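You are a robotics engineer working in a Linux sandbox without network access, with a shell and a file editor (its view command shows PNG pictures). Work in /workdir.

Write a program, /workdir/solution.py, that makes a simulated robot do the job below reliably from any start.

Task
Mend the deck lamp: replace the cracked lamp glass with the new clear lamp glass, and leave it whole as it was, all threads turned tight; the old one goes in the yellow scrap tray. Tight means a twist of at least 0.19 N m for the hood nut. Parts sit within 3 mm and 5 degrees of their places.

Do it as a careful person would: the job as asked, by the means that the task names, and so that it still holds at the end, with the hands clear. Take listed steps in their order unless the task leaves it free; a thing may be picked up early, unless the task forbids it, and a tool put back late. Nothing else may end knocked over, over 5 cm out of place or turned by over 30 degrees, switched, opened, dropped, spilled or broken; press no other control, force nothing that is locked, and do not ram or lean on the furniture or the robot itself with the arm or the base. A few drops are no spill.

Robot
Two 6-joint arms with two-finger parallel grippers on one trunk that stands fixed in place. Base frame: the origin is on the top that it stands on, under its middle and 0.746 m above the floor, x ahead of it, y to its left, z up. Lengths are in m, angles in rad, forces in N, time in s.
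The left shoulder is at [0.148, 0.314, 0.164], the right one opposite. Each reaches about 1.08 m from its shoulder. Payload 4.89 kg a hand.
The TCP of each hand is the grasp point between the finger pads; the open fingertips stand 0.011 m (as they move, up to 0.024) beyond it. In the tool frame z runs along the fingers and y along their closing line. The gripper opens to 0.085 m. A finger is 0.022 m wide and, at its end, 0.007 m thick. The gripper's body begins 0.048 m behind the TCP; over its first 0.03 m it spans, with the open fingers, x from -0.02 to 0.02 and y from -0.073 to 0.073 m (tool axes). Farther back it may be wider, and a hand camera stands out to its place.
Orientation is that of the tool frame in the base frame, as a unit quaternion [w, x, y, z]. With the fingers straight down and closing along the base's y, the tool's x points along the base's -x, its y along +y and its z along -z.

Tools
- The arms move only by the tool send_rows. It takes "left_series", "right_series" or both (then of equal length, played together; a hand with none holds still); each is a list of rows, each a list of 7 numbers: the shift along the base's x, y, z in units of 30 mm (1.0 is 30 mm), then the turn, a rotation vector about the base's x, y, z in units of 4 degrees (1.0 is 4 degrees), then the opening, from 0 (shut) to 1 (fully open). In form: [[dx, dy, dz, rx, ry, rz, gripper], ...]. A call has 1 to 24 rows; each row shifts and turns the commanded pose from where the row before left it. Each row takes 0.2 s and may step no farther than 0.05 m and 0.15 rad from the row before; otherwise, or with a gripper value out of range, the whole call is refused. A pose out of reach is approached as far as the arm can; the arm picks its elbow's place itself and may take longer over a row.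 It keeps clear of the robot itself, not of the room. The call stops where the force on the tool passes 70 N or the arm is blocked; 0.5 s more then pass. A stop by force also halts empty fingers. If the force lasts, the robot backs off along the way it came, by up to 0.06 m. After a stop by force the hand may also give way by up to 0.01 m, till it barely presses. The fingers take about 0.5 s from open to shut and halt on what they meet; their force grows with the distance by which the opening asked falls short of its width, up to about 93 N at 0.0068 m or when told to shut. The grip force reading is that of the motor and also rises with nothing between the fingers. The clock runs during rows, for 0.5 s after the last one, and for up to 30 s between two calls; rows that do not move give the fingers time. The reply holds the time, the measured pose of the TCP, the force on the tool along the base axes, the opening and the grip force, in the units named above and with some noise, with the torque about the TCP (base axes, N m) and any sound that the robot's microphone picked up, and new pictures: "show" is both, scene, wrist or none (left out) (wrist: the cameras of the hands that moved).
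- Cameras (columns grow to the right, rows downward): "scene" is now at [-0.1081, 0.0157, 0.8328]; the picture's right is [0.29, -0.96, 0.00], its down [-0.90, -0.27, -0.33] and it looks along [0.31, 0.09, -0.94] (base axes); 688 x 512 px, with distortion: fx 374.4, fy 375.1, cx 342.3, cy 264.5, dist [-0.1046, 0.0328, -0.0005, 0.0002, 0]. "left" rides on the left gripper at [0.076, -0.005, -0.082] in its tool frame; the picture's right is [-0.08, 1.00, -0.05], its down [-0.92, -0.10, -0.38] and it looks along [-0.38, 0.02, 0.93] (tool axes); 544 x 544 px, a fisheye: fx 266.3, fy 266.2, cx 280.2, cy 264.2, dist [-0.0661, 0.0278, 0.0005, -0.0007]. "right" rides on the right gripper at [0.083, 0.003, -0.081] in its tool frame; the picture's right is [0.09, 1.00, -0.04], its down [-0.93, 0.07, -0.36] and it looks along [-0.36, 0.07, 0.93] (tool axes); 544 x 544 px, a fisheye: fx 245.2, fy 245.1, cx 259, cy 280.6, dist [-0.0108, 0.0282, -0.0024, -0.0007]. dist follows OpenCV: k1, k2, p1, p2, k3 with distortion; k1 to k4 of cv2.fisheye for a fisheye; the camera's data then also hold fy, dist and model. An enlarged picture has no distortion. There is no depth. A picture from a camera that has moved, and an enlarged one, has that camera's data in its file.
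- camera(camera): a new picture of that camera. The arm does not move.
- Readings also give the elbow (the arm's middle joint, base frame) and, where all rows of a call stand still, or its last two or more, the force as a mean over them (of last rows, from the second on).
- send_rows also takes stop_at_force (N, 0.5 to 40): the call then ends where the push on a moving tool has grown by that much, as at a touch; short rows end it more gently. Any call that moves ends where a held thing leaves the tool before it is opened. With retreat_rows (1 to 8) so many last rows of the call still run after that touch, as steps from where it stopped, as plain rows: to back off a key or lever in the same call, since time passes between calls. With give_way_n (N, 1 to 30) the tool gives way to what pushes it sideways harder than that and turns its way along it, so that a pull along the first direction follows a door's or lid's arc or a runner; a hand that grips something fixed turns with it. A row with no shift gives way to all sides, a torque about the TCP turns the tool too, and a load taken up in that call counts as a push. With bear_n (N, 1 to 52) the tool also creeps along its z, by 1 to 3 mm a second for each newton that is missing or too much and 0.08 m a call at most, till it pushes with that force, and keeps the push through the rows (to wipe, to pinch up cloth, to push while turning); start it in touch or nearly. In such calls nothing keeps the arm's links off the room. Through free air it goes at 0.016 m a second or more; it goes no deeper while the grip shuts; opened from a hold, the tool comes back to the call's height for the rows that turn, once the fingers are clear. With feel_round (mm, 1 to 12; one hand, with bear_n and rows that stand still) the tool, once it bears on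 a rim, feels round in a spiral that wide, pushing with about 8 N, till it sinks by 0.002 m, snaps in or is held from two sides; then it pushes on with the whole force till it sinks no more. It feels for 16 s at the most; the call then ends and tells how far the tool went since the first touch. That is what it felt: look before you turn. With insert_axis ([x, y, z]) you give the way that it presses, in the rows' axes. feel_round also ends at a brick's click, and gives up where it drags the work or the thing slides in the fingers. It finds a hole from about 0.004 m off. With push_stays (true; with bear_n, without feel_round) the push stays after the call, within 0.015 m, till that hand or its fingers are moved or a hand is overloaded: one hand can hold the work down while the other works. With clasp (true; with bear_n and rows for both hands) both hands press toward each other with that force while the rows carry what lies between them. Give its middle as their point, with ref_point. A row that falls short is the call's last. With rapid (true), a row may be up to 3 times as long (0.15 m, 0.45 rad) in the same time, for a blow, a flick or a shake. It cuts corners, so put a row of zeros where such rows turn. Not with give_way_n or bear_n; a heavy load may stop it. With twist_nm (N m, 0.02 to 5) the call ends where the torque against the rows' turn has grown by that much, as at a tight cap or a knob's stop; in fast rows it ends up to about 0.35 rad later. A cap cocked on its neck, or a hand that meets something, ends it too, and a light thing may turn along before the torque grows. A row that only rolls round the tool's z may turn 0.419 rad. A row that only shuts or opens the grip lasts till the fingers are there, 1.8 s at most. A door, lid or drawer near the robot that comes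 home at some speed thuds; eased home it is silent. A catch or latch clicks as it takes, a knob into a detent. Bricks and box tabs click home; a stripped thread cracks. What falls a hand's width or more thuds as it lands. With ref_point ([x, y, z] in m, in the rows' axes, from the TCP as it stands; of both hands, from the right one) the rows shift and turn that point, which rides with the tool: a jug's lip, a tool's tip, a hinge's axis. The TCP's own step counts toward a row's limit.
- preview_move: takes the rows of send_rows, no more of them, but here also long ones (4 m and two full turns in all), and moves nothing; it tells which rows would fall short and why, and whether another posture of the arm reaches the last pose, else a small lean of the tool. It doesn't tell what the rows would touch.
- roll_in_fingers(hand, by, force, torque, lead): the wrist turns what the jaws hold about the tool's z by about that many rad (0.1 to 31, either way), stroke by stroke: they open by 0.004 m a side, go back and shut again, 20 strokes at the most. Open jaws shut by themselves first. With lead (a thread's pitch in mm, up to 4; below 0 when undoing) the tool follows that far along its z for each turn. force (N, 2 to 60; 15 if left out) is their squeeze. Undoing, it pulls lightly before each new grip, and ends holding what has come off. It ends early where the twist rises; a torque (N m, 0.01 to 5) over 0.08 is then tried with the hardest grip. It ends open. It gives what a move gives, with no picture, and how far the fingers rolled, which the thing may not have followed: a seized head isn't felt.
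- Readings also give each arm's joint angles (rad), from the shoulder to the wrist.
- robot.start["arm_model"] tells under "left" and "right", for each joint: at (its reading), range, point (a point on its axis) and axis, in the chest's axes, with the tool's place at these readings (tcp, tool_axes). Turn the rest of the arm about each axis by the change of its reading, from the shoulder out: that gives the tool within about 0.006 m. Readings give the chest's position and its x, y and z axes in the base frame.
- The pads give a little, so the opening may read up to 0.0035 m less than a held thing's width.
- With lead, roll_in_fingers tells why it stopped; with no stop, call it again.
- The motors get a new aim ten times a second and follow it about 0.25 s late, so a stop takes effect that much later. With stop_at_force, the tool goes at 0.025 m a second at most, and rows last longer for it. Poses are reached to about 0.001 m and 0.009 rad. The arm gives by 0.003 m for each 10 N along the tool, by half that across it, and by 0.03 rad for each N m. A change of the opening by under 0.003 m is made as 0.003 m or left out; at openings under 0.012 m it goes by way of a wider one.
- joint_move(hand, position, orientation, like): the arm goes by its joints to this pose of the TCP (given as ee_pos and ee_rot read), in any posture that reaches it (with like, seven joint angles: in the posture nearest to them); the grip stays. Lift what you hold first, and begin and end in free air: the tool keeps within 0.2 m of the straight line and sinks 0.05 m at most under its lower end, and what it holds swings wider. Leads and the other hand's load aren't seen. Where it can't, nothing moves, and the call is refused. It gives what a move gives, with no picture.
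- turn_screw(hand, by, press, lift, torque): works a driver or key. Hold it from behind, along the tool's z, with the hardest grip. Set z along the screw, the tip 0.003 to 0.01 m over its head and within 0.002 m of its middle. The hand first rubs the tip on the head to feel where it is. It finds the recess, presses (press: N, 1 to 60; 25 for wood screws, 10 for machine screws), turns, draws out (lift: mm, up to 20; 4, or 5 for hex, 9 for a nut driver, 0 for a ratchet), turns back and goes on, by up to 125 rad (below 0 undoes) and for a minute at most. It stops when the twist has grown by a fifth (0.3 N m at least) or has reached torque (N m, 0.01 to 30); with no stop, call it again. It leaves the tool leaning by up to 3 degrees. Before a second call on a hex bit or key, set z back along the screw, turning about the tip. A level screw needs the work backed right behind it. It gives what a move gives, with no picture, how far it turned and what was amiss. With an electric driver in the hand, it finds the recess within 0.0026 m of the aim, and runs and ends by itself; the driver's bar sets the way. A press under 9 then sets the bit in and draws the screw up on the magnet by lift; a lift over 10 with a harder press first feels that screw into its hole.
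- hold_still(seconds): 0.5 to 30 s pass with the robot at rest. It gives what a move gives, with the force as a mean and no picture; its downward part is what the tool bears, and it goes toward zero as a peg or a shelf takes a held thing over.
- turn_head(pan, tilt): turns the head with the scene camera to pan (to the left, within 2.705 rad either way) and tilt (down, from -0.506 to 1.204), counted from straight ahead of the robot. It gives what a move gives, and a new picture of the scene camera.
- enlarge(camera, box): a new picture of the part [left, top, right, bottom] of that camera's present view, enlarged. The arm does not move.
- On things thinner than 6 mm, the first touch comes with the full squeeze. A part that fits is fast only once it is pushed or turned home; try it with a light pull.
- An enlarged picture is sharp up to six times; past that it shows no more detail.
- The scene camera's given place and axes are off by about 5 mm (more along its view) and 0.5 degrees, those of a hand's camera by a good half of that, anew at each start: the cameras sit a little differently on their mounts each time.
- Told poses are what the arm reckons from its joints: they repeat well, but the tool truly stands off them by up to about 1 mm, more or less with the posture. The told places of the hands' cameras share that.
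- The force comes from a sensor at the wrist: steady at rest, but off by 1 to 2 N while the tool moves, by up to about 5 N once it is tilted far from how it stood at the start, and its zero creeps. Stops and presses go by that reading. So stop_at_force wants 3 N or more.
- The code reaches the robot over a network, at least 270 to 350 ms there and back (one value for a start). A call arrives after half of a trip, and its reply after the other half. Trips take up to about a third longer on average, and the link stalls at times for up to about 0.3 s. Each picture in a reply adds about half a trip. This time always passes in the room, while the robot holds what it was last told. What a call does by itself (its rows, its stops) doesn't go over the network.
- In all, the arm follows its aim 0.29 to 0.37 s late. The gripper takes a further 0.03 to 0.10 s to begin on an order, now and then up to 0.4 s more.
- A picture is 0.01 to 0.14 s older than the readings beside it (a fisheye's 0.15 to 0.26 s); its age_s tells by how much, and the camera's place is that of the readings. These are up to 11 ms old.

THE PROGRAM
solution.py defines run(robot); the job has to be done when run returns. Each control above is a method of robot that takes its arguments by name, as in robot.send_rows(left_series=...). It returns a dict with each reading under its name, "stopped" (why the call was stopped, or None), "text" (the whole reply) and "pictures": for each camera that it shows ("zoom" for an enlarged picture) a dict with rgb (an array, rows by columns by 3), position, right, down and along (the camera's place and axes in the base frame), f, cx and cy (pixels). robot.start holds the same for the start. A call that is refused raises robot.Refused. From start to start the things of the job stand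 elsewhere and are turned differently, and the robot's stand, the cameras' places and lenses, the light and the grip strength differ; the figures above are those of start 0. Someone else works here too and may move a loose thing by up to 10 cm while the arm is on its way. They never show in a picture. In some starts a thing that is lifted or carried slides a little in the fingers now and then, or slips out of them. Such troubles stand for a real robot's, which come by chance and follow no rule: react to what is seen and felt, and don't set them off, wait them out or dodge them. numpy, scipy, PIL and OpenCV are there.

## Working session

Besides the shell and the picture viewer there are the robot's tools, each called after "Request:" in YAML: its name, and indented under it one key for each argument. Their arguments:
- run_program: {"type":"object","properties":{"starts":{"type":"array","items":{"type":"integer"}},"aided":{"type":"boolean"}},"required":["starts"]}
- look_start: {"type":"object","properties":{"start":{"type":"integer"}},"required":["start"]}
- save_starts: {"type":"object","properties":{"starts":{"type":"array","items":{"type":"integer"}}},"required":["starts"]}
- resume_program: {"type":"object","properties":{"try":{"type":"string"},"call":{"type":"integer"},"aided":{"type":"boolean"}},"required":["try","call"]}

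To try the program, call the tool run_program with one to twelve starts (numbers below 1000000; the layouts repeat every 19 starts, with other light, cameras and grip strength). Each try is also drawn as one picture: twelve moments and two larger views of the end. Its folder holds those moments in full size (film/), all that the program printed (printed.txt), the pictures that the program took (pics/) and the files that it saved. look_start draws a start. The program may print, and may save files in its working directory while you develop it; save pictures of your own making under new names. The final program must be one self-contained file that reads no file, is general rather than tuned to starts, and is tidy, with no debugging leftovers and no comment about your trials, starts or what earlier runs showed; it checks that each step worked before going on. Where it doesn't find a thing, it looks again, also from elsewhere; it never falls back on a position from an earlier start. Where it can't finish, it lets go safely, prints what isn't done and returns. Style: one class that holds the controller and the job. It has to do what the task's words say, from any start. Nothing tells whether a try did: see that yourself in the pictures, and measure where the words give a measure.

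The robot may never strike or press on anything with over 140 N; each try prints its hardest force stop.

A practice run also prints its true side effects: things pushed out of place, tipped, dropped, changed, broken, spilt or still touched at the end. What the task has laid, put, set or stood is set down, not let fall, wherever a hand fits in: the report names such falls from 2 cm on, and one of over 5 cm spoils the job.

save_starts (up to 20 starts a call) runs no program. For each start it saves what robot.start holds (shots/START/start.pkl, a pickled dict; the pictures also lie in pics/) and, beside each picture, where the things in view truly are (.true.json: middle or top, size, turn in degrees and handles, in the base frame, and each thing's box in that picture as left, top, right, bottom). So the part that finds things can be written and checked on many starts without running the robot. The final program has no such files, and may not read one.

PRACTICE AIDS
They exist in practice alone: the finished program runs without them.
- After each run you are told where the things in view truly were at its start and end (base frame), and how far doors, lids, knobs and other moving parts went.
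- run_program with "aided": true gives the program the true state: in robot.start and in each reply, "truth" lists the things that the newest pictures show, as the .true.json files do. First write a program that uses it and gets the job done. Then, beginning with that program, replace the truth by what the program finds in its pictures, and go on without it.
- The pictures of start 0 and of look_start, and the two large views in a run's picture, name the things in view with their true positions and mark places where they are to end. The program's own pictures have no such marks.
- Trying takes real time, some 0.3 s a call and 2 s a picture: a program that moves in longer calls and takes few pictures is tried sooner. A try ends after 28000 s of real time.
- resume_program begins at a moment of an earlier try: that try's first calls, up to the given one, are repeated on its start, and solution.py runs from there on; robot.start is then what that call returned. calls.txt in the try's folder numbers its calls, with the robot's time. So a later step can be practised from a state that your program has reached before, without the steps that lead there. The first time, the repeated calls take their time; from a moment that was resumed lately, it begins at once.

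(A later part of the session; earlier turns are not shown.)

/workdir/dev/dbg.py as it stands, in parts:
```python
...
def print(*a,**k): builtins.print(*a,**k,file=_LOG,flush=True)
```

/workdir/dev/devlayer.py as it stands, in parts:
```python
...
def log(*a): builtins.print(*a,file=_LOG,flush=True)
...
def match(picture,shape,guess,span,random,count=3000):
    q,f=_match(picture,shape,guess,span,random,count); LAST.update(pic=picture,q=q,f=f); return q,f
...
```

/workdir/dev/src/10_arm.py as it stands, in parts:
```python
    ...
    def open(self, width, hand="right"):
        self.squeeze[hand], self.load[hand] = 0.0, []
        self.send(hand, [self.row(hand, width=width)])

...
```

```bash
cd /workdir/dev && cat src/20_eye.py; cat src/10_arm.py
```

```text
    # ---------------------------------------------------------------- seeing

    def corrected(self, picture, camera):
        """The picture with what is known of the error in its camera's mounting taken out."""
        axes = np.array([picture[key] for key in AXES])
        return dict(picture, position=picture["position"] + self.mount[camera][:3] @ axes,
                    **dict(zip(AXES, spin(self.mount[camera][3:]) @ axes)))

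    def picture(self, camera):
        return self.corrected(self.call("camera", camera=camera)["pictures"][camera], camera)

    def lens(self, camera):
        """The data of a camera where it is now."""
        lens = self.corrected(self.lenses[camera], camera)
        if camera == "right":
            (p, R), (first_p, first_R) = self.pose(), self.first_pose
            lens["position"] = p + R @ first_R.T @ (lens["position"] - first_p)
            lens.update({key: R @ first_R.T @ lens[key] for key in AXES})
        return lens

    def look(self, shape, guess, span, camera="right", count=3000, hidden=()):
        """Enlarges the view around a guess; returns the shape's best pose there and how well it fits."""
        lens, span = self.lens(camera), np.pad(span, (0, 7 - len(span)))
        corners = guess + span * [(x, y, z, 0, 0, 0, 1) for x in (-1, 1) for y in (-1, 1) for z in (-1, 1)]
        whole = np.array(lens["rgb"].shape[1::-1])
        pixels = np.clip(project(lens, outline(shape, corners, lens["position"])[0]).reshape(-1, 2), 0, whole)
        half = np.clip(np.ptp(pixels, axis=0).max() / 2 + 3, whole[1] / 12, whole[1] / 3)
        middle = np.clip((pixels.min(0) + pixels.max(0)) / 2, half, whole - half)
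        box = [int(v) for v in (*(middle - half), *(middle + half))]
        picture = self.corrected(self.call("enlarge", camera=camera, box=box)["pictures"]["zoom"], camera)
        for name in hidden:
            covered = project(picture, outline(self.shape(name), self.place(name)[None], picture["position"])[0][0])
            cv2.fillConvexPoly(edges(picture), cv2.convexHull(covered.astype(np.int32)), 0)
        return match(picture, shape, guess, span, self.random, count)

    def find(self, shape, guess, span, camera="right", least=.42, count=3000):
        """The shape's pose within a span of the guess, or None if it is not there."""
        pose, fit = self.look(shape, guess, span, camera, count)
        return pose if fit >= least else None

    def lamp_shape(self):
        return WHOLE_LAMP if self.fitted >= set(NUTS) else HOODED_LAMP if "hood" in self.fitted else OPEN_LAMP

    def spot_lamp(self):
        """Finds the lamp among the red things that the scene camera shows; returns its rough pose."""
        for pan in (None, 0.0, .6, -.6):
            if pan is not None:
                self.lenses["scene"] = self.call("turn_head", pan=pan, tilt=1.2)["pictures"]["scene"]
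            red = ndimage.binary_closing(coloured(self.picture("scene"), self.table + .05, 4, 20, .5), iterations=2)
            for patch in blobs(red)[:3]:
                guess = np.array([*patch.mean(0)[:2], self.table, 0, 0, 0, .94])
                pose = self.find(self.lamp_shape(), guess, [.025, .025, 0, np.pi / 2, 0, 0, .12], "scene", .35, 30000)
                if pose is not None:
                    return pose
        raise RuntimeError("the lamp is not to be seen")

    def spot_leaflet(self, picture):
        """Fences off the leaflet and all that lies behind it."""
        pose, fit = match(picture, LEAFLET, [.45, 0, self.table, 0, 0, 0, 1.05], [.2, .4, 0, .6, 0, 0, .13], self.random, 60000)
        if fit < .4:
            self.leaflet = np.array([[0, 0, 1, .3], [-1, 0, 0, -self.lamp()[0] - .16], [0, -1, 0, .25]])
            return
        normals = unit(np.array([(0, 1, 0), (0, -1, 0), (-253, 0, 140), (1, 0, 0), (0, 0, 1.0)]))
        offsets = dot(normals, np.array([(0, 200, 0), (0, -200, 0), (-92, 0, 0), (92, 0, 0), (0, 0, 253)]))
        normals = normals @ frame(pose).T
        self.leaflet = np.column_stack([normals, normals @ pose[:3] + offsets * pose[6] / 1000 + .005])
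        self.walls[0, 3] = -pose[0] - .11

    def spot_tray(self, picture):
        """Takes the tray's outline from a picture; returns whether it shows the tray."""
        yellow = ndimage.binary_opening(coloured(picture, self.table + .025, 47, 19, .37), iterations=3)
        for patch in blobs(yellow):
            hull = cv2.convexHull(patch[:, :2].astype(np.float32))
            sides = cv2.minAreaRect(hull * 1000)[1]
            if min(sides) > 80 and max(sides) < 240:
                self.tray = hull
                return True
        return False

    def scan(self, name, around, reach, camera="scene", lying=False):
        """The likeliest pose of a part that stands or lies on the table within reach of a point, and how well it fits."""
        guess = np.array([*around[:2], self.table + self.measure(name, "foot"), around[3], 0, 0, self.size])
        shape, turn = self.shape(name, lying), np.pi / 2 if name == "hood" else 0
        if lying:
            guess[2], guess[5], turn = self.table + self.measure(name, "width") / 2, np.pi / 2, np.pi
        others = [other for other in (*self.fitted, *self.loose) if other != name and (lying or self.shape(other) is shape)]
        rough, _ = self.look(shape, guess, [reach, reach, 0, turn], camera, 60000 if lying else 30000, others)
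        return self.look(shape, rough, [.01, .01, 0, turn / 10], camera, hidden=others)

    def scans(self, name, around):
        """Yields ever wider scans for a part: from the head, then with the hand's camera from several sides."""
        ways = (False,) if name == "hood" else (False, True)
        self.rest("right")
        yield [self.scan(name, around, .13)], .6
        self.let_lamp_go()
        yield [self.scan(name, around, reach, lying=lying) for lying in ways for reach in (.07, .15)], .6
        aside = [around + [dx, dy, 0, 0, 0, 0, 0] for dx, dy in ((0, .15), (.15, .3), (.15, 0), (0, -.15), (.2, -.3))]
        yield [self.scan(name, point, .15, lying=lying) for lying in ways for point in aside], .55
        for dx, dy, yaw in ((0, .1, 90), (-.05, 0, 170), (.1, 0, 20), (0, .25, 90), (.08, .12, 150)):
            view = np.array([around[0] + dx, around[1] + dy, .25]), down(yaw * DEG)
            if self.room("right", [view])[0] > .015 and self.travel("right", *view, needed=False):
                below = [*self.lens("right")["position"], around[3]]
                yield [self.scan(name, below, .15, "right", lying) for lying in ways], .55
        yield [], .42

    def search(self, name, around, empty=()):
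        """Looks for a part till the best fit is good enough, where the hand can get and has not looked in vain."""
        self.fitted.discard(name)
        self.loose.pop(name, None)
        best, best_fit = None, 0.0
        for found, enough in self.scans(name, around):
            for pose, fit in found:
                middle = self.middle(name, pose)
                fit -= .08 * lies(pose) + .1 * sum(np.linalg.norm(middle - self.middle(name, old)) < .006 for old in empty)
                beside = np.linalg.norm((middle - self.lamp()[:3])[:2]) > .08 * self.size
                if fit > best_fit and beside and self.grips(name, pose, False)[1].max() > -.03:
                    best, best_fit = pose, fit
            if best_fit >= enough:
                self.loose[name] = best
                return
        raise RuntimeError(f"the {name} is not to be seen")

    def sight_lamp(self, ends=()):
        """Takes the lamp's place, and that of these bare posts, from the hand's camera; returns whether it is there."""
        pose = self.find(self.lamp_shape(), self.lamp(), [.012, .012, 0, .15], least=.3)
        if pose is not None:
            self.set_lamp(pose)
        reach, missed = .01 if pose is None else .004, not ends
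        for end in ends:
            tip = self.find(POST, np.array([*self.posts[end], *self.lamp()[3:]]), [reach, reach], least=.5)
            if tip is None:
                missed = True
            else:
                self.posts[end] = tip[:3]
        return pose is not None or not missed

    def sight_lamp_again(self):
        """Finds a lamp that is no longer where it was."""
        self.rest("right")
        self.let_lamp_go()
        self.set_lamp(np.array([*self.spot_lamp()[:6], self.size]))

    def sight_held(self):
        """Sees how the held part sits in the fingers; returns whether it is still seen or felt there."""
        name, offset, axes = self.held
        p, R = self.pose()
        guess = np.array([*(p + R @ offset), *Rotation.from_matrix(R @ axes).as_euler("ZXY"), self.size])
        for wide, least in ((1, .54), (2.5, .42)):
            span = np.array([.004, .004, .011, .08 * (name == "hood"), .03, .1]) * wide
            pose = self.find(self.shape(name), guess, span, least=least, count=int(12000 * wide))
            if pose is not None:
                self.held = name, R.T @ (pose[:3] - p), R.T @ frame(pose)
                return True
        self.send("right", [self.row()])
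        return self.holding()

    # ---------------------------------------------------------------- calibration

    def view_nuts(self):
        """Looks at the nuts from several sides: (end, camera's place, camera's axes, nut in the camera's frame at size 1)."""
        sights, span = [], [.02, .02, .02]
        for along, rise, yaw, ends in ((0, .075, 90, [0]), (0, .035, 48, [0]), (0, .035, 132, [0]), (0, .03, 90, [0]),
                                       (.5, .075, 90, [0, 1]), (.5, .075, 170, [0, 1])):
            views = [(self.posts[0] + share * (self.posts[1] - self.posts[0]) + rise * UP, down(self.lamp()[3] + yaw * DEG))
                     for share in along - np.array([0, .15, .3, .45])]
            room = np.minimum(self.room("right", views, skip=("posts", *self.fitted)), .022) - .0015 * np.arange(4)
            if room.max() < .003 or not self.travel("right", *views[room.argmax()], needed=False):
                continue
            for end in ends:
                pose = self.find(NUT, self.seat(NUTS[end]), span, least=.5, count=6000)
                if pose is None:
                    continue
                lens = self.lens("right")
                axes = np.array([lens[key] for key in AXES])
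                if not sights:
                    error, span = pose[:3] - self.seat(NUTS[end])[:3], [.012, .012, .008]
                    self.posts, self.table = self.posts + error, self.table + error[2]
                sights.append((end, lens["position"], axes, axes @ (pose[:3] - lens["position"]) / self.size))
            if not sights:
                break
        return sights

    def calibrate(self):
        """Finds the hand camera's true mounting, the lamp's size and the posts' places; returns whether all agrees."""
        sights = self.view_nuts()
        if len(sights) < 5 or len({sight[0] for sight in sights}) < 2:
            return False
        ends, eyes, axes, seen = (np.array(column) for column in zip(*sights))

        def errors(x):
            tops = np.column_stack([x[6:10].reshape(2, 2), [x[10], x[10]]])
            miss = np.einsum("nij,nj->ni", axes, tops[ends] - eyes) - x[:3] - x[11] * seen @ spin(x[3:6])
            miss -= .7 * unit(seen) * dot(miss, unit(seen))[:, None]
            apart = np.linalg.norm(tops[1] - tops[0]) - 2 * POST_Y * x[11] / 1000
            return np.r_[miss.ravel(), apart, x[:3] @ axes[0] @ UP, .02 * x[3:6]] * 1000

        fit = least_squares(errors, np.r_[np.zeros(6), self.posts[:, :2].ravel(), self.posts[0, 2], self.size],
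                            loss="soft_l1", f_scale=.2)
        if np.abs(fit.fun).max() > 1.5:
            return False
        self.size, top = fit.x[11], fit.x[10]
        self.table = top - self.measure("nut", "seat")
        self.posts = np.column_stack([fit.x[6:10].reshape(2, 2), np.full(2, self.table + POST_Z * self.size / 1000)])
        self.open(.014)
        self.travel("right", self.seat(NUTS[0])[:3] + (tips(.014) + .012) * UP, down(self.lamp()[3] + np.pi / 2))
        touched = self.shift("right", -.024 * UP, step=.0012, stop_at_force=3)
        error = (self.pose()[0][2] - tips(.014) + .0005 - top) * UP
        self.shift("right", .02 * UP)
        if touched:
            self.mount["right"] += fit.x[:6] + np.r_[axes[0] @ error, 0, 0, 0]
            self.posts, self.table = self.posts + error, self.table + error[2]
        return bool(touched)
    # ---------------------------------------------------------------- arm geometry

    @staticmethod
    def posture(hand, p, R):
        """Tool poses as (heading, wrist reach, wrist height, wrist pitch, wrist bend, roll)."""
        side, z = SIDE[hand], R[..., 2]
        w = p - .242 * z - SHOULDER[hand]
        with np.errstate(invalid="ignore"):
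            heading = np.arctan2(w[..., 1], w[..., 0]) - side * np.arcsin(.134 / np.hypot(w[..., 0], w[..., 1]))
        u, n = level(heading), side * level(heading + np.pi / 2)
        pitch = np.arctan2(-dot(z, u), -z[..., 2])
        a = np.cos(pitch)[..., None] * u - np.sin(pitch)[..., None] * UP
        w = w - .1 * a
        roll = side * np.arctan2(dot(R[..., 0], np.cross(a, z)), -dot(R[..., 0], a))
        return np.stack([heading, dot(w, u), w[..., 2], pitch, np.arccos(np.clip(dot(z, n), -1, 1)), roll], -1)

    @staticmethod
    def links(hand, postures):
        """The tool's pose, whether the joints allow it, and the arm's links as rods."""
        side = SIDE[hand]
        heading, reach, height, pitch, bend, roll = (postures[..., i, None] for i in range(6))
        u, n = level(heading[..., 0]), side * level(heading[..., 0] + np.pi / 2)
        with np.errstate(invalid="ignore"):
            fold = np.arccos((reach ** 2 + height ** 2 - .425 ** 2 - .392 ** 2) / (2 * .425 * .392))
        lean = np.arctan2(reach, height) - np.arctan2(.392 * np.sin(fold), .425 + .392 * np.cos(fold))
        shoulder = SHOULDER[hand] + 0 * u
        elbow = shoulder + .007 * n + .425 * (np.sin(lean) * u + np.cos(lean) * UP)
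        wrist = shoulder + .007 * n + reach * u + height * UP
        a = np.cos(pitch) * u - np.sin(pitch) * UP
        flange = wrist + .127 * n + .1 * a
        z = np.cos(bend) * n - np.sin(bend) * (np.sin(pitch) * u + np.cos(pitch) * UP)
        x = np.sin(side * roll) * np.cross(a, z) - np.cos(roll) * a
        joints = np.concatenate([heading, lean, fold, lean + fold - pitch, bend, roll], -1)
        allowed = ((joints > [-2.9, -1.6, .3, -1.1, .4, -3.0]) & (joints < [2.9, 1.9, 2.76, 4.7, 2.72, 3.0])).all(-1)
        allowed &= np.hypot(reach, np.maximum(height + .08, 0))[..., 0] > .167
        rods = [(shoulder - .1 * UP, shoulder + .02 * UP, (.09, .065, .065), 3), (shoulder + .05 * n, shoulder + .13 * n, .06, 3),
                (shoulder + .13 * n, elbow + .13 * n, .087, 10), (elbow + .013 * n, elbow + .133 * n, .058, 3),
                (elbow, wrist + .04 * (wrist - elbow), .055, 10), (wrist - .01 * n, wrist + .12 * n, .042, 4),
                (flange - .11 * a, flange - .04 * a, .042, 2), (flange - .02 * z, flange + .135 * z, .042, 5)]
        return flange + .242 * z, np.stack([x, np.cross(z, x), z], -1), allowed, rods

    def balls(self, hand, postures, width=None, load=None):
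        """The arm, the hand and its load as balls: centres, radii and whether the joints allow it."""
        p, R, allowed, rods = self.links(hand, postures)
        half = (self.width[hand] if width is None else width) / 2
        end = tips(2 * half)
        tool = [(0, 0, -.07, .032), (.081, 0, -.104, .03), (.05, 0, -.12, .025), (-.045, 0, -.09, .02), (-.045, 0, -.12, .02)]
        for y, z, r in ((.05, -.072, .027), (half / 2 + .035, -.048, .021), (half + .015, -.026, .018),
                        (half + .003, end - .027, .013), (half + .001, end - .009, .012)):
            tool += [(0, y, z, r), (0, -y, z, r)]
        tool = np.array(tool + list(self.load[hand] if load is None else load))
        centres = [np.linspace(a, b, count, axis=-2) for a, b, _, count in rods]
        centres.append(p[..., None, :] + np.einsum("...ij,kj->...ki", R, tool[:, :3]))
        radii = [np.full(count, r) for _, _, r, count in rods] + [tool[:, 3]]
        return np.concatenate(centres, -2), np.concatenate(radii), allowed

    def gaps(self, hand, postures, width=None, load=None, skip=(), other=None):
        """Distances [posture, ball, obstacle]; the obstacles end with the pillars of the known things."""
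        centres, radii, allowed = self.balls(hand, postures, width, load)
        flat = centres.reshape(-1, 3)
        if other is None:
            mate = "left" if hand == "right" else "right"
            other = np.column_stack(self.balls(mate, self.stance(mate))[:2])
        own = np.ones(centres.shape[:2])
        for first, near in ((29, slice(0, 16)), (40, slice(0, 30))):
            apart = np.linalg.norm(centres[:, first:, None] - centres[:, None, near], axis=-1) - radii[near]
            own[:, first:] = apart.min(-1)
        pillars = np.array([q for name, group in self.things().items() if name not in skip for q in group])
        beside, above = cdist(flat[:, :2], pillars[:, :2]) - pillars[:, 2], flat[:, 2:] - pillars[:, 3]
        found = np.column_stack([
            own.ravel(), (cdist(flat, other[:, :3]) - other[:, 3]).min(1), (cdist(flat, MAST[:, :3]) - MAST[:, 3]).min(1),
            (flat @ self.leaflet[:, :3].T - self.leaflet[:, 3]).max(1), flat @ self.walls[:, :3].T - self.walls[:, 3],
            flat[:, 2] - self.table,
            np.hypot(np.maximum(beside, 0), np.maximum(above, 0)) + np.minimum(np.maximum(beside, above), 0)])
        found = found.reshape(*centres.shape[:2], -1) - radii[:, None]
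        found[:, KNUCKLES, 1] -= GUARD * (hand == "right")
        found[:, :3] = 1
        found[~allowed] = -1
        return found

    def room(self, hand, poses, **options):
        """The least clearance at each of these tool poses, with the table left out."""
        postures = self.posture(hand, np.array([p for p, _ in poses]), np.array([R for _, R in poses]))
        found = self.gaps(hand, postures, **options)
        found[:, 51:, 4 + len(self.walls)] = 1
        return found.min((1, 2))

    def between(self, hand, a, b, step):
        """Postures from a to b, such that nothing on the arm moves much more than a step at a time."""
        centres = self.balls(hand, np.linspace(a, b, 6))[0]
        longest = 5 * np.nan_to_num(np.linalg.norm(np.diff(centres, axis=0), axis=-1)).max()
        return np.linspace(a, b, int(longest / step) + 2)

    def route(self, hand, goal, margin):
        """A short and low chain of postures to the goal that keeps clear of everything, or None."""
        ends = np.array([self.stance(hand), goal])
        at_ends = self.gaps(hand, ends)
        if at_ends[1].min() < -.02:
            return None
        need = np.minimum(at_ends.min(0), margin) - .003
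        upright = np.abs(ends[:, 3:5] - [0, np.pi / 2]).max() < .4
        scatter = np.array([.25, .08, .08, 0, 0, .3] if upright else [.35, .08, .1, .4, .3, .4])
        nodes = np.vstack([ends + [0, 0, rise, 0, 0, 0] for rise in (0, .02, .04, .07, .1, .14, .19, .25)])
        for count in (40, 120, 240):
            extra = ends[0] + self.random.uniform(-.1, 1.1, (count, 1)) * (ends[1] - ends[0])
            extra += self.random.normal(size=(count, 6)) * scatter + [0, 0, .05, 0, 0, 0]
            nodes = np.vstack([nodes, extra])
            nodes = nodes[(self.gaps(hand, nodes) >= need).all((1, 2))]
            p = self.links(hand, nodes)[0]
            cost = cdist(p, p) + .08 * cdist(nodes[:, [0, 3, 4, 5]], nodes[:, [0, 3, 4, 5]]) + .04
            if self.load[hand]:
                cost *= 1 + 4 * (p[:, None, 2] + p[None, :, 2])
            clear = set()
            for _ in range(400):
                before = dijkstra(cost, indices=1, return_predecessors=True)[1]
                if before[0] < 0:
                    break
                chain = [0]
                while chain[-1] != 1:
                    chain.append(before[chain[-1]])
                for i, j in zip(chain, chain[1:]):
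                    if (i, j) not in clear and (self.gaps(hand, self.between(hand, nodes[i], nodes[j], .018)) < need).any():
                        cost[i, j] = cost[j, i] = 0
                        break
                    clear.add((i, j))
                else:
                    return nodes[chain]
        return None

    # ---------------------------------------------------------------- motion

    def call(self, name, **arguments):
        reply = getattr(self.robot, name)(**arguments)
        if "right_ee_pos" in reply:
            self.now = reply
        return reply

    def pose(self, hand="right"):
        w, x, y, z = self.now[hand + "_ee_rot"]
        return np.array(self.now[hand + "_ee_pos"]), Rotation.from_quat([x, y, z, w]).as_matrix()

    def stance(self, hand):
        return self.posture(hand, *self.pose(hand))

    def force(self, hand="right"):
        return np.array(self.now.get(hand + "_mean force", self.now[hand + "_force"]))

    def row(self, hand="right", shift=(0, 0, 0), turn=(0, 0, 0), width=None):
        """One row, from a shift in m, a turn in rad and the opening in m that is to be kept from then on."""
        if width is not None:
            self.width[hand] = float(np.clip(width, 0, .085))
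        asked = self.width[hand] - self.squeeze[hand]
        return [*(float(v) / .03 for v in shift), *(float(v) / DEG / 4 for v in turn), float(np.clip(asked / .085, 0, 1))]

    def send(self, hand, rows, **options):
        """Plays rows and keeps track of the commanded pose; returns why they were stopped or fell short, if so."""
        for i in range(0, len(rows), 24):
            reply = self.call("send_rows", **{hand + "_series": rows[i:i + 24]}, show="none", **options)
            if reply["stopped"] or "out of reach" in reply["text"]:
                self.aim[hand] = self.pose(hand)
                return reply["stopped"] or "out of reach"
            for row in np.array(rows[i:i + 24]):
                p, R = self.aim[hand]
                self.aim[hand] = p + .03 * row[:3], spin(4 * DEG * row[3:6]) @ R
        return ""

    def anchor(self, hand):
        """After a move in free air, the commanded pose lies within the arm's precision of the measured one."""
        (p, R), (here, axes) = self.aim[hand], self.pose(hand)
        turn = Rotation.from_matrix(axes.T @ R).as_rotvec()
        self.aim[hand] = here + axes @ np.clip((p - here) @ axes, -.0006, .0006), axes @ spin(np.clip(turn, -.006, .006))

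    def shift(self, hand, by, turn=(0, 0, 0), step=.025, rest=0, **options):
        """A straight move by a shift and a turn."""
        by, turn = np.asarray(by, float), np.asarray(turn, float)
        count = int(max(np.linalg.norm(by) / step, np.linalg.norm(turn) / .12)) + 1
        return self.send(hand, [self.row(hand, by / count, turn / count)] * count + [self.row(hand)] * rest, **options)

    def line(self, hand, p, R=None, **options):
        """A straight move to a pose in free air."""
        here, axes = self.aim[hand]
        turn = np.zeros(3) if R is None else Rotation.from_matrix(R @ axes.T).as_rotvec()
        stopped = self.shift(hand, p - here, turn, **options)
        self.anchor(hand)
        return stopped

    def rows_along(self, hand, chain):
        rows = []
        for a, b in zip(chain, chain[1:]):
            postures = self.between(hand, a, b, .03 if self.load[hand] else .045)
            postures = np.linspace(a, b, max(len(postures), int(np.abs(b - a)[[0, 3, 4, 5]].max() / .12) + 2))
            p, R = self.links(hand, postures)[:2]
            turns = Rotation.from_matrix(R[1:] @ R[:-1].transpose(0, 2, 1)).as_rotvec()
            for by, turn in zip(np.diff(p, axis=0), turns):
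                parts = int(max(np.linalg.norm(by) / .049, np.linalg.norm(turn) / .148)) + 1
                rows += [self.row(hand, by / parts, turn / parts)] * parts
            rows.append(self.row(hand))
        return rows[:-1]

    def travel(self, hand, p, R, needed=True):
        """Goes to a pose by a clear route; returns whether it got there with what it held."""
        for _ in range(3):
            goal = self.posture(hand, p, R)
            routes = (self.route(hand, goal, margin) for margin in (.018, .008, .004))
            chain = next((chain for chain in routes if chain is not None), None)
            if chain is None:
                break
            chain[0] = self.posture(hand, *self.aim[hand])
            stopped = self.send(hand, self.rows_along(hand, chain))
            self.anchor(hand)
            if self.load[hand] and not self.holding():
                return False
            here, axes = self.pose(hand)
            if not stopped and np.linalg.norm(here - p) < .004 and np.abs(axes - R).max() < .03:
                return True
            if np.linalg.norm(self.force(hand)) > 12:
                self.shift(hand, .015 * unit(self.force(hand)), step=.005)
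                break
            if hand == "right" and "other arm" in self.now["text"]:
                self.let_lamp_go()
        if needed:
            raise RuntimeError(f"there is no clear way for the {hand} arm")
        return False

    def rest(self, hand):
        """Takes an arm up and out of the scene camera's way; returns whether it still holds what it held."""
        return np.abs(self.stance(hand) - REST[hand]).max() < .03 or self.travel(hand, *self.links(hand, REST[hand])[:2])

    def open(self, width, hand="right"):
        self.squeeze[hand], self.load[hand] = 0.0, []
        self.send(hand, [self.row(hand, width=width)])

    def holding(self):
        return abs(self.now["right_gripper_width"] - self.width["right"]) < .006 and self.now["right_grasp_force"] > 5
```

```bash
cd /workdir/dev && cat xdrop2.py oc.py rm.py; cat devlayer.py; python3 oc.py 054 | tail -130
```

```text
ARM={'on':False}; RNG=None
def _send(self,hand,rows,**o):
    global RNG
    if RNG is None: RNG=np.random.default_rng(int(abs(self.lenses['scene']['f'])*1000)+SEED)
    f=sys._getframe(1)
    if ARM['on'] and self.held and f.f_code.co_name=='travel' and f.f_back.f_code.co_name=='carry':
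        ARM['on']=False
        rows=list(rows)+[self.row()]*3
        k=int(RNG.integers(3,len(rows)+1)); n=len(rows); rows=[list(r) for r in rows[:k]]
        for r in rows[-2:]: r[6]=min(1,(self.width['right']+.008)/.085)
        LampJob.send(self,hand,rows,**o); self.aim[hand]=self.pose(hand); log('  INJECT',self.held[0],k,n,mm(self.pose()[0])); return 'left the tool'
    return LampJob.send(self,hand,rows,**o)
Dev.send=_send
def _recover(self,name,lost):
    self.lost=lost; self.dump('recover')
    try: LampJob.recover(self,name,lost)
    finally:
        T=list(self.truth); r=self.call('camera',camera='scene'); cv2.imwrite(f'r{self.n:04d}.jpg',r['pictures']['scene']['rgb'][...,::-1])
        key={'nut':'hood nut','hood':'lamp hood'}.get(name.split()[-1],name.split()[0])
        log('  OUTCOME',self.n,name,'SEAT' if name in self.fitted else ps(self.loose[name]) if name in self.loose else None,{(tuple(t['centre']),t['tilt']) for t in T+self.truth if key in t['name']})
Dev.recover=_recover
def post(self):
    dead=set()
    def trial(name,f):
        if name in dead: return
        ARM['on']=True; n=self.n
        try: f(); log('  TRIAL ok',name,self.n-n)
        except (RuntimeError,self.robot.Refused) as e:
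            log('  TRIAL FAILED',name,e); print('FAILED',name,e,n); dead.add(name); ARM['on']=False; self.let_go(); self.held=None; self.rest('right'); self.rest('left')
    def nut(name):
        self.hold_lamp(); self.bring(name,self.put_on); self.shift('right',.03*UP,step=.005)
    for name in NUTS:
        trial(name,lambda:nut(name)); trial(name,lambda:self.bring(name,self.lay_down))
    trial('hood',lambda:self.remove('hood'))
    if 'hood' in self.fitted: return
    trial('cracked glass',lambda:(self.remove('cracked glass'),self.check_scrap()))
    trial('clear glass',lambda:self.fit('clear glass'))
    for f in (self.fit,self.remove,self.fit): trial('hood',lambda:f('hood'))
    for name in NUTS: trial(name,lambda:nut(name))
SEED=0
import sys,glob,re
for d in sorted(glob.glob(f'/workdir/runs/{sys.argv[1]}_start*'),key=lambda d:int(d.split('start')[-1])):
    print('##',d.split('/')[-1]); o=''; ex=set()
    for l in open(d+'/log.txt'):
        l=l.strip()
        if l.startswith('INJECT'): m=re.match(r'INJECT (.*) (\d+) (\d+) \[(.*)\]',l); o=f"{m[1]:13s} {m[2]}/{m[3]} @{[round(float(v)) for v in m[4].split()]}"; ex=set()
        if l.startswith('OUTCOME'):
            m=re.match(r'OUTCOME (\d+) [a-z ]*?(SEAT|None|\[.*?\]).*?(\{.*\}|set\(\))',l); T=eval(m[3]); f=m[2]
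            if f[0]=='[': f=str([round(float(v)) for v in f[1:-1].split()])
            o+=f" -> {m[1]} {f}"+''.join(f" T{[round(v*1000) for v in c]}t{t}" for c,t in T if t>2 or m[2]=='None')
        for k in ('drag_clear','stand_up'):
            if k in l: ex.add(k)
        if l.startswith('TRIAL'):
            if 'FAILED' in l or ex or 'T[' in o or len(sys.argv)>2: print('  ',o.replace(', ',','),*ex,'FAILED' if 'FAILED' in l else 'ok '+l.split()[-1])
            o=''
import sys,cv2,numpy as np
b=sys.argv[1]; ims=[]
for a in sys.argv[2:]:
    s,n=a.split(':'); im=cv2.imread(f'/workdir/runs/{b}_start{s}/r{int(n):04d}.jpg')[130:490,140:560].copy(); cv2.putText(im,a,(5,20),0,.7,(255,0,255),2); ims.append(im)
while len(ims)%3: ims.append(ims[0]*0)
cv2.imwrite('/tmp/a.png',np.vstack([np.hstack(ims[i:i+3]) for i in range(0,len(ims),3)]))


# ======================= development layer
import builtins, pickle, base64, zlib, traceback, sys, os
np.set_printoptions(precision=4, suppress=True, linewidth=200)
_LOG=open('log.txt','w')
def log(*a): builtins.print(*a,file=_LOG,flush=True)
def mm(v,d=1): return '['+' '.join(f'{x*1000:.{d}f}' for x in np.ravel(v))+']'
def ps(q): return mm(q[:3])+' a['+' '.join(f'{x/DEG:.1f}' for x in q[3:6])+f'] s{q[6]:.3f}'
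_match=match; LAST={}; SEEN={}
def match(picture,shape,guess,span,random,count=3000):
    q,f=_match(picture,shape,guess,span,random,count); LAST.update(pic=picture,q=q,f=f); return q,f
_ls=least_squares
def least_squares(*a,**k):
    r=_ls(*a,**k); log('  CAL',mm(r.x[:3]),np.degrees(r.x[3:6]).round(2),'s',r.x[11].round(4),'res',r.fun.round(2)); return r
SHAPES={id(v):k for k,v in list(globals().items()) if k.isupper() and isinstance(v,list)}
TRUE={'NUT':('hood nut',0),'LYING_NUT':('hood nut',0),'GLASS':('glass',0),'LYING_GLASS':('glass',0),'HOOD':('lamp hood',.0506),'WHOLE_LAMP':('deck lamp',.157),'HOODED_LAMP':('deck lamp',.157),'OPEN_LAMP':('deck lamp',.157)}
class Dev(LampJob):
    n=0; truth=[]
    def call(self,name,**k):
        r=super().call(name,**k); self.n+=1
        if 'truth' in r and name in('camera','enlarge'):
            self.truth=r['truth']
            for t in self.truth:
                c=np.array(t.get('centre',t.get('top')))
                if 'nut' not in t['name']:
                    o=SEEN.setdefault(t['name'],c)
                    if np.linalg.norm(o-c)>.008 and abs(o[2]-c[2])<.003: log('  TRUEMOVED',t['name'],o,c)
                    SEEN[t['name']]=c
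        if name in('send_rows','hold_still','roll_in_fingers'):
            h='left' if 'left_series' in k else 'right'; p,R=self.pose(h); f=sys._getframe(); st=[]
            while f and f.f_code.co_name!='run': st.append(f.f_code.co_name); f=f.f_back
            st=[x for x in st if x not in('call','send','bring','remove','fit','fasten')][::-1]
            lean=np.degrees(R[:2,2]).round(1)
            log(f"{self.n} [{r['time']:.0f}] {'.'.join(st[-4:])} {h[0]} p{mm(p)} y{np.degrees(np.arctan2(-R[1,0],-R[0,0])):.1f} {lean if h=='right' else ''} F{self.force(h).round(1)} T{r[h+'_wrist_torque'][2]} w{r[h+'_gripper_width']*1000:.1f} g{r[h+'_grasp_force']:.0f} {(r['stopped'] or '')[:70]}")
            if h=='right' and self.unloaded is not None and self.n%10==0: log('      L',(self.force('left')-self.unloaded).round(1))
            for t in r['text'].split('\n'):
                if not t.startswith(('time','left_','right_','chest','head pan','left joints allow','right joints allow','stopped','hardest press','stops so far','fingers rolled','strokes')): log('   >>',t[:200])
        return r
    def grip_axes(self,name,pose,on_lamp,tried=()):
        c,room=self.grips(name,pose,on_lamp)
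        if room.max()<-.008: log('  NOGRIP',name,room.max())
        R=super().grip_axes(name,pose,on_lamp,tried); i=np.abs(np.array(c)-R).max((1,2)).argmin()
        if room[i]<.012 or abs(R[2,0]-c[0][2,0])>.05: log(f'  GRIP {name} room {room[i]*1000:.0f} lean {R[2,0]:.2f}')
        return R
    def look(self,shape,guess,span,camera='right',*a,**k):
        r=super().look(shape,guess,span,camera,*a,**k); q,f,p=LAST['q'],LAST['f'],LAST['pic']; nm=SHAPES.get(id(shape),'?'); e=''
        if nm in TRUE:
            c=[t for t in self.truth if TRUE[nm][0] in t['name'] and 'centre' in t]
            if c:
                t=min(c,key=lambda t:np.linalg.norm(t['centre'][:2]-q[:2])); e=f"err{mm(q[:3]-[*t['centre'][:2],t['foot_top_z'][1]-TRUE[nm][1]*self.size])} y{t['yaw']:.0f} t{t['tilt']}"
        log(f"{self.n}   FIND {nm} {camera[0]} {'ok' if f>=.42 else 'NONE'} {f:.2f} {ps(q)} d{mm((q-guess)[:3])} {e}")
        im=p['rgb'][...,::-1].copy()
        for u,v in project(p,outline(shape,q[None],p['position'])[0][0]): cv2.circle(im,(int(u*16),int(v*16)),24,(255,255,0),-1,cv2.LINE_AA,4)
        cv2.putText(im,f'{self.n} {nm} {f:.2f}',(5,22),0,.8,(255,0,255),2); cv2.imwrite(f'f{self.n:04d}.jpg',im,[1,80])
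        return r
    def route(self,hand,goal,margin):
        r=super().route(hand,goal,margin)
        if r is None:
            D=self.gaps(hand,np.array([self.stance(hand),goal])); log('  NOROUTE',hand,margin,goal,[(d.min().round(4),tuple(map(int,np.unravel_index(d.argmin(),d.shape)))) for d in D],{k:len(v) for k,v in self.things().items()})
        return r
    def spot_leaflet(self,p):
        super().spot_leaflet(p); log('  LEAF',ps(LAST['q']),LAST['f'])
    def spot_tray(self,p):
        r=super().spot_tray(p); log('  TRAY',r,r and cv2.minAreaRect(self.tray*1000)); return r
    def dump(self,tag):
        d={k:v for k,v in self.__dict__.items() if k not in('robot','now','truth')}
        d['lenses']={c:{k:(np.zeros(v.shape,np.uint8) if k=='rgb' else v) for k,v in l.items() if k!='edges'} for c,l in self.lenses.items()}
        open(f'state_{self.n:04d}_{tag}.b64','w').write(base64.b64encode(zlib.compress(pickle.dumps(d))).decode())
    def swing(self,name):
        r=super().swing(name); log('  SWING',np.degrees(r).round()); return r
    def hold_lamp(self): super().hold_lamp(); log('  HOLD',self.stance('left').round(3))
    def screw_down(self,name): self.dump('screw'); return super().screw_down(name)
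    def tighten(self,*a): self.dump('tighten'); return super().tighten(*a)
    def put_on(self,name): self.dump('puton'); return super().put_on(name)
    def let_go(self): log(traceback.format_exc()); self.dump('fail'); super().let_go()
    def steps(self):
        def wrap(i,t,s):
            def run(): log(f'=== {i} {t}'); self.dump(f's{i}'); s()
            return t,run
        S=[wrap(i,*s) for i,s in enumerate(super().steps())]
        return ([wrap(-1,'extra',lambda:extra(self))] if 'extra' in globals() else [])+S[FIRST:LASTSTEP]+([wrap(99,'post',lambda:post(self))] if 'post' in globals() else [])
def run(robot):
    if STATE: robot.start.setdefault('pictures',{})
    j=Dev(robot)
    for t in robot.start.get('truth',[]): SEEN[t['name']]=np.array(t.get('centre',t.get('top')))
    if STATE: j.__dict__.update(pickle.loads(zlib.decompress(base64.b64decode(STATE))))
    j.run()
## 054_start79
    FAILED
    FAILED
## 054_start94
   right nut     6/13 @[216,-15,160] -> 292 [210,-42,9] T[217,-41,8]t90 -> 311 [416,-336,10] stand_up ok 92
   left nut      3/20 @[279,31,128] -> 349 [280,31,10] T[216,-16,3]t180 ok 40
   left nut      15/25 @[322,-19,117] -> 393 [327,28,10] T[216,-16,3]t180 ok 42
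   cracked glass 10/22 @[202,-19,278] -> 468 [100,-54,26] -> 492 [302,-296,81] stand_up drag_clear ok 71
   right nut     6/13 @[211,-7,158] -> 673 [223,-22,10] T[223,-20,3]t180 ok 40
   left nut      11/23 @[294,60,191] -> 718 [318,17,9] T[325,16,8]t90 T[158,57,151]t180 -> 737 [429,-475,10] T[158,57,151]t180 T[429,-472,3]t180 stand_up ok 65
## 054_start101
   left nut      14/17 @[134,199,220] -> 456 [213,202,12] T[213,202,4]t180 ok 88
   left nut      9/19 @[243,108,173] -> 544 [234,138,12] T[234,139,4]t180 ok 71
   cracked glass 6/19 @[206,90,233] -> 637 [237,24,27] -> 655 [390,-258,83] stand_up ok 82
   clear glass   12/18 @[190,159,217] -> 702 [137,316,27] drag_clear FAILED
   hood          6/30 @[256,50,198] -> 794 None FAILED
   left nut      3/15 @[248,34,89] -> 860 [259,-3,12] T[260,-3,4]t180 ok 40
## 054_start102
   right nut     9/13 @[147,-30,182] -> 217 [176,-62,9] -> 265 [219,-212,9] T[299,-114,7]t90 ok 84
   right nut     13/13 @[167,-113,47] -> 309 [166,-112,9] T[299,-114,7]t90 ok 42
    drag_clear FAILED
   hood          10/19 @[187,-127,123] -> 398 None T[291,-81,20]t118 FAILED
   cracked glass 17/19 @[25,-206,126] -> 461 [27,-286,22] T[19,-248,25]t90 -> 481 [226,-133,70] stand_up drag_clear ok 99
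## 054_start103
   right nut     6/14 @[200,-96,144] -> 346 [220,-107,12] T[221,-105,4]t180 ok 34
   right nut     8/14 @[200,-96,120] -> 421 [252,-98,10] T[261,-97,9]t90 -> 438 [261,-200,12] T[262,-198,4]t180 stand_up ok 90
   left nut      14/17 @[143,101,213] -> 529 [183,120,12] T[201,-96,4]t180 ok 111
   left nut      13/17 @[264,-31,64] -> 591 [263,11,12] T[201,-96,4]t180 ok 42
   hood          6/19 @[210,-30,188] -> 654 None T[274,-9,24]t118 FAILED
   right nut     5/14 @[200,-97,144] -> 763 [202,-100,12] T[203,-98,4]t180 ok 50
   left nut      6/15 @[234,3,127] -> 863 [232,-41,10] T[137,-20,147]t180 T[235,-33,9]t90 -> 882 [231,-172,12] T[137,-20,147]t180 T[232,-169,4]t180 stand_up ok 109
## 054_start105
   cracked glass 8/22 @[155,-10,238] -> 448 [306,12,26] T[318,47,26]t90 drag_clear FAILED
   clear glass   13/17 @[152,33,195] -> 503 [116,239,26] T[142,265,26]t90 -> 521 [299,-328,74] stand_up ok 83
   hood          39/41 @[151,32,228] -> 589 None T[281,-11,24]t118 FAILED
   right nut     9/12 @[145,-21,203] -> 673 [207,76,12] T[278,-210,10]t90 drag_clear FAILED
   left nut      5/27 @[265,-249,108] -> 768 [279,-249,13] T[278,-210,10]t90 ok 41
## 054_start106
   right nut     11/14 @[145,-34,207] -> 248 [214,-184,4] T[212,-189,3]t90 -> 271 [371,-260,5] T[373,-258,-2]t180 stand_up drag_clear ok 90
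   right nut     3/13 @[211,-44,189] -> 345 [330,-266,4] T[339,-261,3]t90 -> 363 [393,-589,5] -> 378 [393,-589,5] T[396,-586,-2]t180 stand_up ok 106
   hood          13/33 @[269,-194,172] -> 526 [248,-146,4] T[248,-144,24]t5 FAILED
   cracked glass 10/19 @[98,-84,201] -> 603 [-15,-180,20] T[-41,-211,19]t91 -> 623 [357,-246,73] stand_up ok 65
   clear glass   14/16 @[152,24,175] -> 690 [207,279,20] T[242,260,19]t90 -> 710 [372,-484,73] T[374,-481,32]t180 stand_up ok 85
    stand_up drag_clear FAILED
   left nut      7/23 @[279,-163,98] -> 825 [291,-209,5] T[239,-58,-2]t180 ok 40
## 054_start107
   right nut     10/12 @[142,99,200] -> 261 [162,48,9] T[163,47,2]t180 ok 53
   hood          8/18 @[217,74,170] -> 463 None FAILED
   cracked glass 9/21 @[134,62,225] -> 535 None FAILED
   clear glass   16/22 @[117,145,183] -> 605 [19,102,22] drag_clear FAILED
## 054_start108
   right nut     4/13 @[192,38,138] -> 209 [230,53,8] T[232,54,0]t180 ok 36
   clear glass   10/16 @[203,157,230] -> 489 [264,162,23] -> 507 [420,-259,78] stand_up ok 64
   hood          18/23 @[180,98,225] -> 574 None FAILED
   left nut      8/22 @[270,-28,117] -> 633 [274,-67,8] T[278,-66,0]t180 T[140,79,147]t180 ok 34
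## 054_start109
    FAILED
    FAILED
    FAILED
## 054_start111
   right nut     7/13 @[140,34,165] -> 264 [128,21,6] T[135,20,4]t90 -> 297 [378,-152,7] stand_up drag_clear ok 80
   cracked glass 16/19 @[183,-102,128] -> 598 [135,-82,21] T[136,-120,25]t90 -> 622 [252,-240,72] T[251,-237,32]t180 stand_up drag_clear ok 113
   hood          20/25 @[150,92,215] -> 810 [242,33,6] T[242,34,28]t10 FAILED
    drag_clear FAILED
## 054_start115
   right nut     12/13 @[158,66,213] -> 223 [301,97,11] T[305,103,10]t90 -> 240 [433,-175,12] stand_up ok 64
   hood          11/22 @[349,-80,169] -> 430 [341,-41,11] T[340,-38,35]t13 FAILED
   clear glass   14/19 @[122,132,181] -> 562 [95,153,26] T[55,165,26]t90 -> 581 [313,-267,79] stand_up ok 93
   right nut     5/13 @[242,16,145] -> 627 [289,27,12] T[288,26,5]t180 ok 46
    drag_clear FAILED
```

```bash
cd /workdir/dev && cat > sec.py <<'EOF'
import sys,re
d,a,b=sys.argv[1],int(sys.argv[2]),int(sys.argv[3]); w=int(sys.argv[4]) if len(sys.argv)>4 else 170
n=0
for l in open(f'/workdir/runs/{d}/log.txt'):
    m=re.match(r'(\d+) ',l)
    if m: n=int(m[1])
    if a<=n<=b and not re.match(r'\s+(File|\^|raise|return|self\.|R =|pose =|try:|def |trial)|Traceback|\s*$',l): print(l.rstrip()[:w])
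EOF
grep -H "TRIAL FAILED" ../runs/054_start*/log.txt | sed 's/.*054_start//; s/.log.txt: *TRIAL FAILED//'; python3 sec.py 054_start101 700 720
```

```text
101 clear glass the hand has no room at the clear glass
101 hood the hood is not to be seen
102 left nut the hand has no room at the left nut
102 hood the hood is not to be seen
103 hood the hood is not to be seen
105 cracked glass the hand has no room at the cracked glass
105 hood the hood is not to be seen
105 right nut the hand has no room at the right nut
106 hood the fingers do not get around the hood
106 right nut the fingers do not get around the right nut
107 hood the hood is not to be seen
107 cracked glass the cracked glass is not to be seen
107 clear glass the fingers do not get around the clear glass
108 hood the hood is not to be seen
109 right nut the right nut could not be moved
109 left nut the left nut could not be moved
109 hood the fingers do not get around the hood
111 hood the hood is not to be seen
111 right nut the right nut is not to be seen
115 hood the hood is not to be seen
115 left nut the hand has no room at the left nut
79 right nut the right nut could not be moved
79 hood the fingers do not get around the hood
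700   FIND LYING_GLASS s ok 0.47 [142.9 309.7 27.1] a[-130.2 0.0 90.0] s1.000 d[-46.8 150.0 0.0]
701   FIND LYING_GLASS s ok 0.87 [137.0 315.7 27.1] a[-137.5 0.0 90.0] s1.000 d[-5.9 6.0 0.0]
  OUTCOME 702 clear glass [137.0 315.7 27.1] a[-137.5 0.0 90.0] s1.000 set()
703 [1311] surround.drag_clear.open._send r p[360.4 -285.0 542.2] y0.1 [-0.   0.2] F[ 1.   1.8 -0.1] T-0.02 w21.5 g0
704 [1317] surround.drag_clear.travel._send r p[310.3 219.9 184.3] y178.3 [0.2 0.2] F[0.7 1.8 0.7] T0.0 w21.5 g0
705 [1319] surround.drag_clear.travel._send r p[179.7 345.6 97.9] y-138.8 [ 0.2 -0.2] F[1.5 1.3 0.8] T0.01 w21.5 g0
   >> right hand out of reach, approached as far as the arm can: row 6 (row 6: the arm would meet the other arm; short by 0.008 m and 0.035 rad)
706 [1320] surround.drag_clear.travel._send r p[179.8 345.5 97.9] y-138.9 [ 0.1 -0.1] F[1.3 1.3 0.5] T0.0 w21.5 g0
   >> right hand out of reach, approached as far as the arm can: row 1 (row 1: the arm would meet the other arm; short by 0.008 m and 0.017 rad)
707 [1321] surround.drag_clear.travel._send r p[179.8 345.5 97.9] y-138.9 [ 0.1 -0.1] F[1.2 1.7 0.5] T0.0 w21.5 g0
   >> right hand out of reach, approached as far as the arm can: row 1 (row 1: the arm would meet the other arm; short by 0.008 m and 0.017 rad)
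708 [1323] <lambda>.surround.open._send r p[180.5 345.0 97.3] y-138.9 [ 0.  -0.1] F[ 2.6  0.8 -0.3] T-0.01 w74.5 g0
   >> the left upper arm leant on something, up to 4 N
  NOGRIP clear glass -0.012435405872545113
  TRIAL FAILED clear glass the hand has no room at the clear glass
         ~^^
                               ~~~~~~~~^^^^^^^^^^^^^^^
    ~~~~~~~~~~^^^^^^^^^^^^^^^^^^^
                                                                 ~~~~~~~~~~~~~^^^^^^
    R=super().grip_axes(name,pose,on_lamp,tried); i=np.abs(np.array(c)-R).max((1,2)).argmin()
RuntimeError: the hand has no room at the clear glass
709 [1324] let_go.lift_hand.open._send r p[181.8 343.7 95.3] y-139.0 [-0.1 -0.1] F[ 7.4 -3.4 -3.6] T0.01 w81.3 g0
   >> the left upper arm leant on something, up to 12 N
710 [1328] let_go.lift_hand.shift._send r p[179.3 345.8 157.8] y-138.9 [0.1 0.1] F[ 0.7  1.2 -0.3] T-0.01 w82.5 g0
   >> the left upper arm leant on something, up to 12 N
711 [1334] trial.rest.travel._send r p[402.8 -207.7 475.2] y38.0 [ 0.2 -0.2] F[ 0.6  2.2 -0.1] T-0.02 w82.5 g0
712 [1336] trial.rest.travel._send r p[359.5 -285.8 540.9] y-0.0 [ 0.  -0.3] F[0.7 1.8 0.1] T-0.01 w82.5 g0
713 [1337] <lambda>.surround.open._send r p[359.6 -285.7 540.8] y-0.0 [-0.1 -0.5] F[0.7 1.9 0.1] T-0.02 w53.2 g0
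714 [1342] <lambda>.surround.travel._send r p[344.1 -176.2 103.6] y150.0 [ 0.1 -0. ] F[1.  1.8 0.9] T0.02 w53.2 g0
715   FIND HOOD r ok 0.72 [345.0 -176.7 10.5] a[-30.4 0.0 0.0] s1.000 d[0.2 -0.2 -0.1]
716 [1344] <lambda>.surround.travel._send r p[344.9 -176.3 95.2] y149.9 [0.1 0.1] F[0.8 1.8 0.9] T0.0 w53.2 g0
717 [1347] surround.line.shift._send r p[345.3 -175.9 57.2] y149.9 [0.1 0.1] F[0.2 1.5 0.6] T0.01 w53.2 g0
718   FIND HOOD r ok 0.62 [344.6 -176.2 10.6] a[-30.3 0.0 0.0] s1.000 d[-0.4 0.4 0.0]
719 [1349] trial.<lambda>.lift._send r p[345.5 -176.8 57.4] y149.9 [0.1 0.1] F[0.5 1.6 0.8] T0.01 w38.7 g36
720 [1350] <lambda>.lift.shift._send r p[345.6 -176.6 65.5] y149.9 [0.1 0.1] F[ 0.6  2.  -0.6] T-0.02 w38.7 g35
```

```bash
cd /workdir/dev && for s in 102 105 106 107 111 115; do echo "## $s"; grep -B400 "TRIAL FAILED" ../runs/054_start$s/log.txt | grep -E "OUTCOME|TRIAL FAILED" | grep -B1 "TRIAL FAILED" | cut -c1-150; done
```

```text
## 102
  OUTCOME 309 right nut [166.3 -112.2 8.8] a[-90.1 0.0 0.0] s0.864 {((0.299, -0.114, 0.007), 90), ((0.166, -0.113, 0.002), 0)}
  TRIAL FAILED left nut the hand has no room at the left nut
  OUTCOME 398 hood None {((0.291, -0.081, 0.02), 118)}
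  TRIAL FAILED hood the hood is not to be seen
## 105
  OUTCOME 448 cracked glass [306.4 11.7 25.8] a[-108.4 0.0 90.0] s0.870 {((0.318, 0.047, 0.026), 90)}
  TRIAL FAILED cracked glass the hand has no room at the cracked glass
--
  OUTCOME 589 hood None {((0.281, -0.011, 0.024), 118)}
  TRIAL FAILED hood the hood is not to be seen
  OUTCOME 673 right nut [206.9 75.5 11.7] a[-142.0 0.0 90.0] s0.870 {((0.278, -0.21, 0.01), 90), ((0.296, -0.256, 0.006), 0)}
  TRIAL FAILED right nut the hand has no room at the right nut
## 106
  OUTCOME 526 hood [247.9 -145.5 4.2] a[52.6 0.0 0.0] s0.954 {((0.248, -0.144, 0.024), 5)}
  TRIAL FAILED hood the fingers do not get around the hood
--
  OUTCOME 710 clear glass [371.5 -483.7 72.8] a[40.2 0.0 0.0] s0.954 {((0.374, -0.481, 0.032), 180)}
  TRIAL FAILED right nut the fingers do not get around the right nut
## 107
  OUTCOME 463 hood None set()
  TRIAL FAILED hood the hood is not to be seen
  OUTCOME 535 cracked glass None set()
  TRIAL FAILED cracked glass the cracked glass is not to be seen
  OUTCOME 605 clear glass [19.4 101.5 21.8] a[24.2 0.0 90.0] s0.873 set()
  TRIAL FAILED clear glass the fingers do not get around the clear glass
## 111
  OUTCOME 810 hood [241.9 32.6 6.0] a[-32.6 0.0 0.0] s0.916 {((0.242, 0.034, 0.028), 10)}
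  TRIAL FAILED hood the hood is not to be seen
  TRIAL FAILED right nut the right nut is not to be seen
## 115
  OUTCOME 430 hood [340.8 -41.0 10.7] a[49.6 0.0 0.0] s0.951 {((0.34, -0.038, 0.035), 13)}
  TRIAL FAILED hood the hood is not to be seen
--
  OUTCOME 627 right nut [288.8 26.7 11.7] a[-90.1 0.0 0.0] s0.951 {((0.288, 0.026, 0.005), 180), ((0.329, -0.065, 0.005), 0)}
  TRIAL FAILED left nut the hand has no room at the left nut
```

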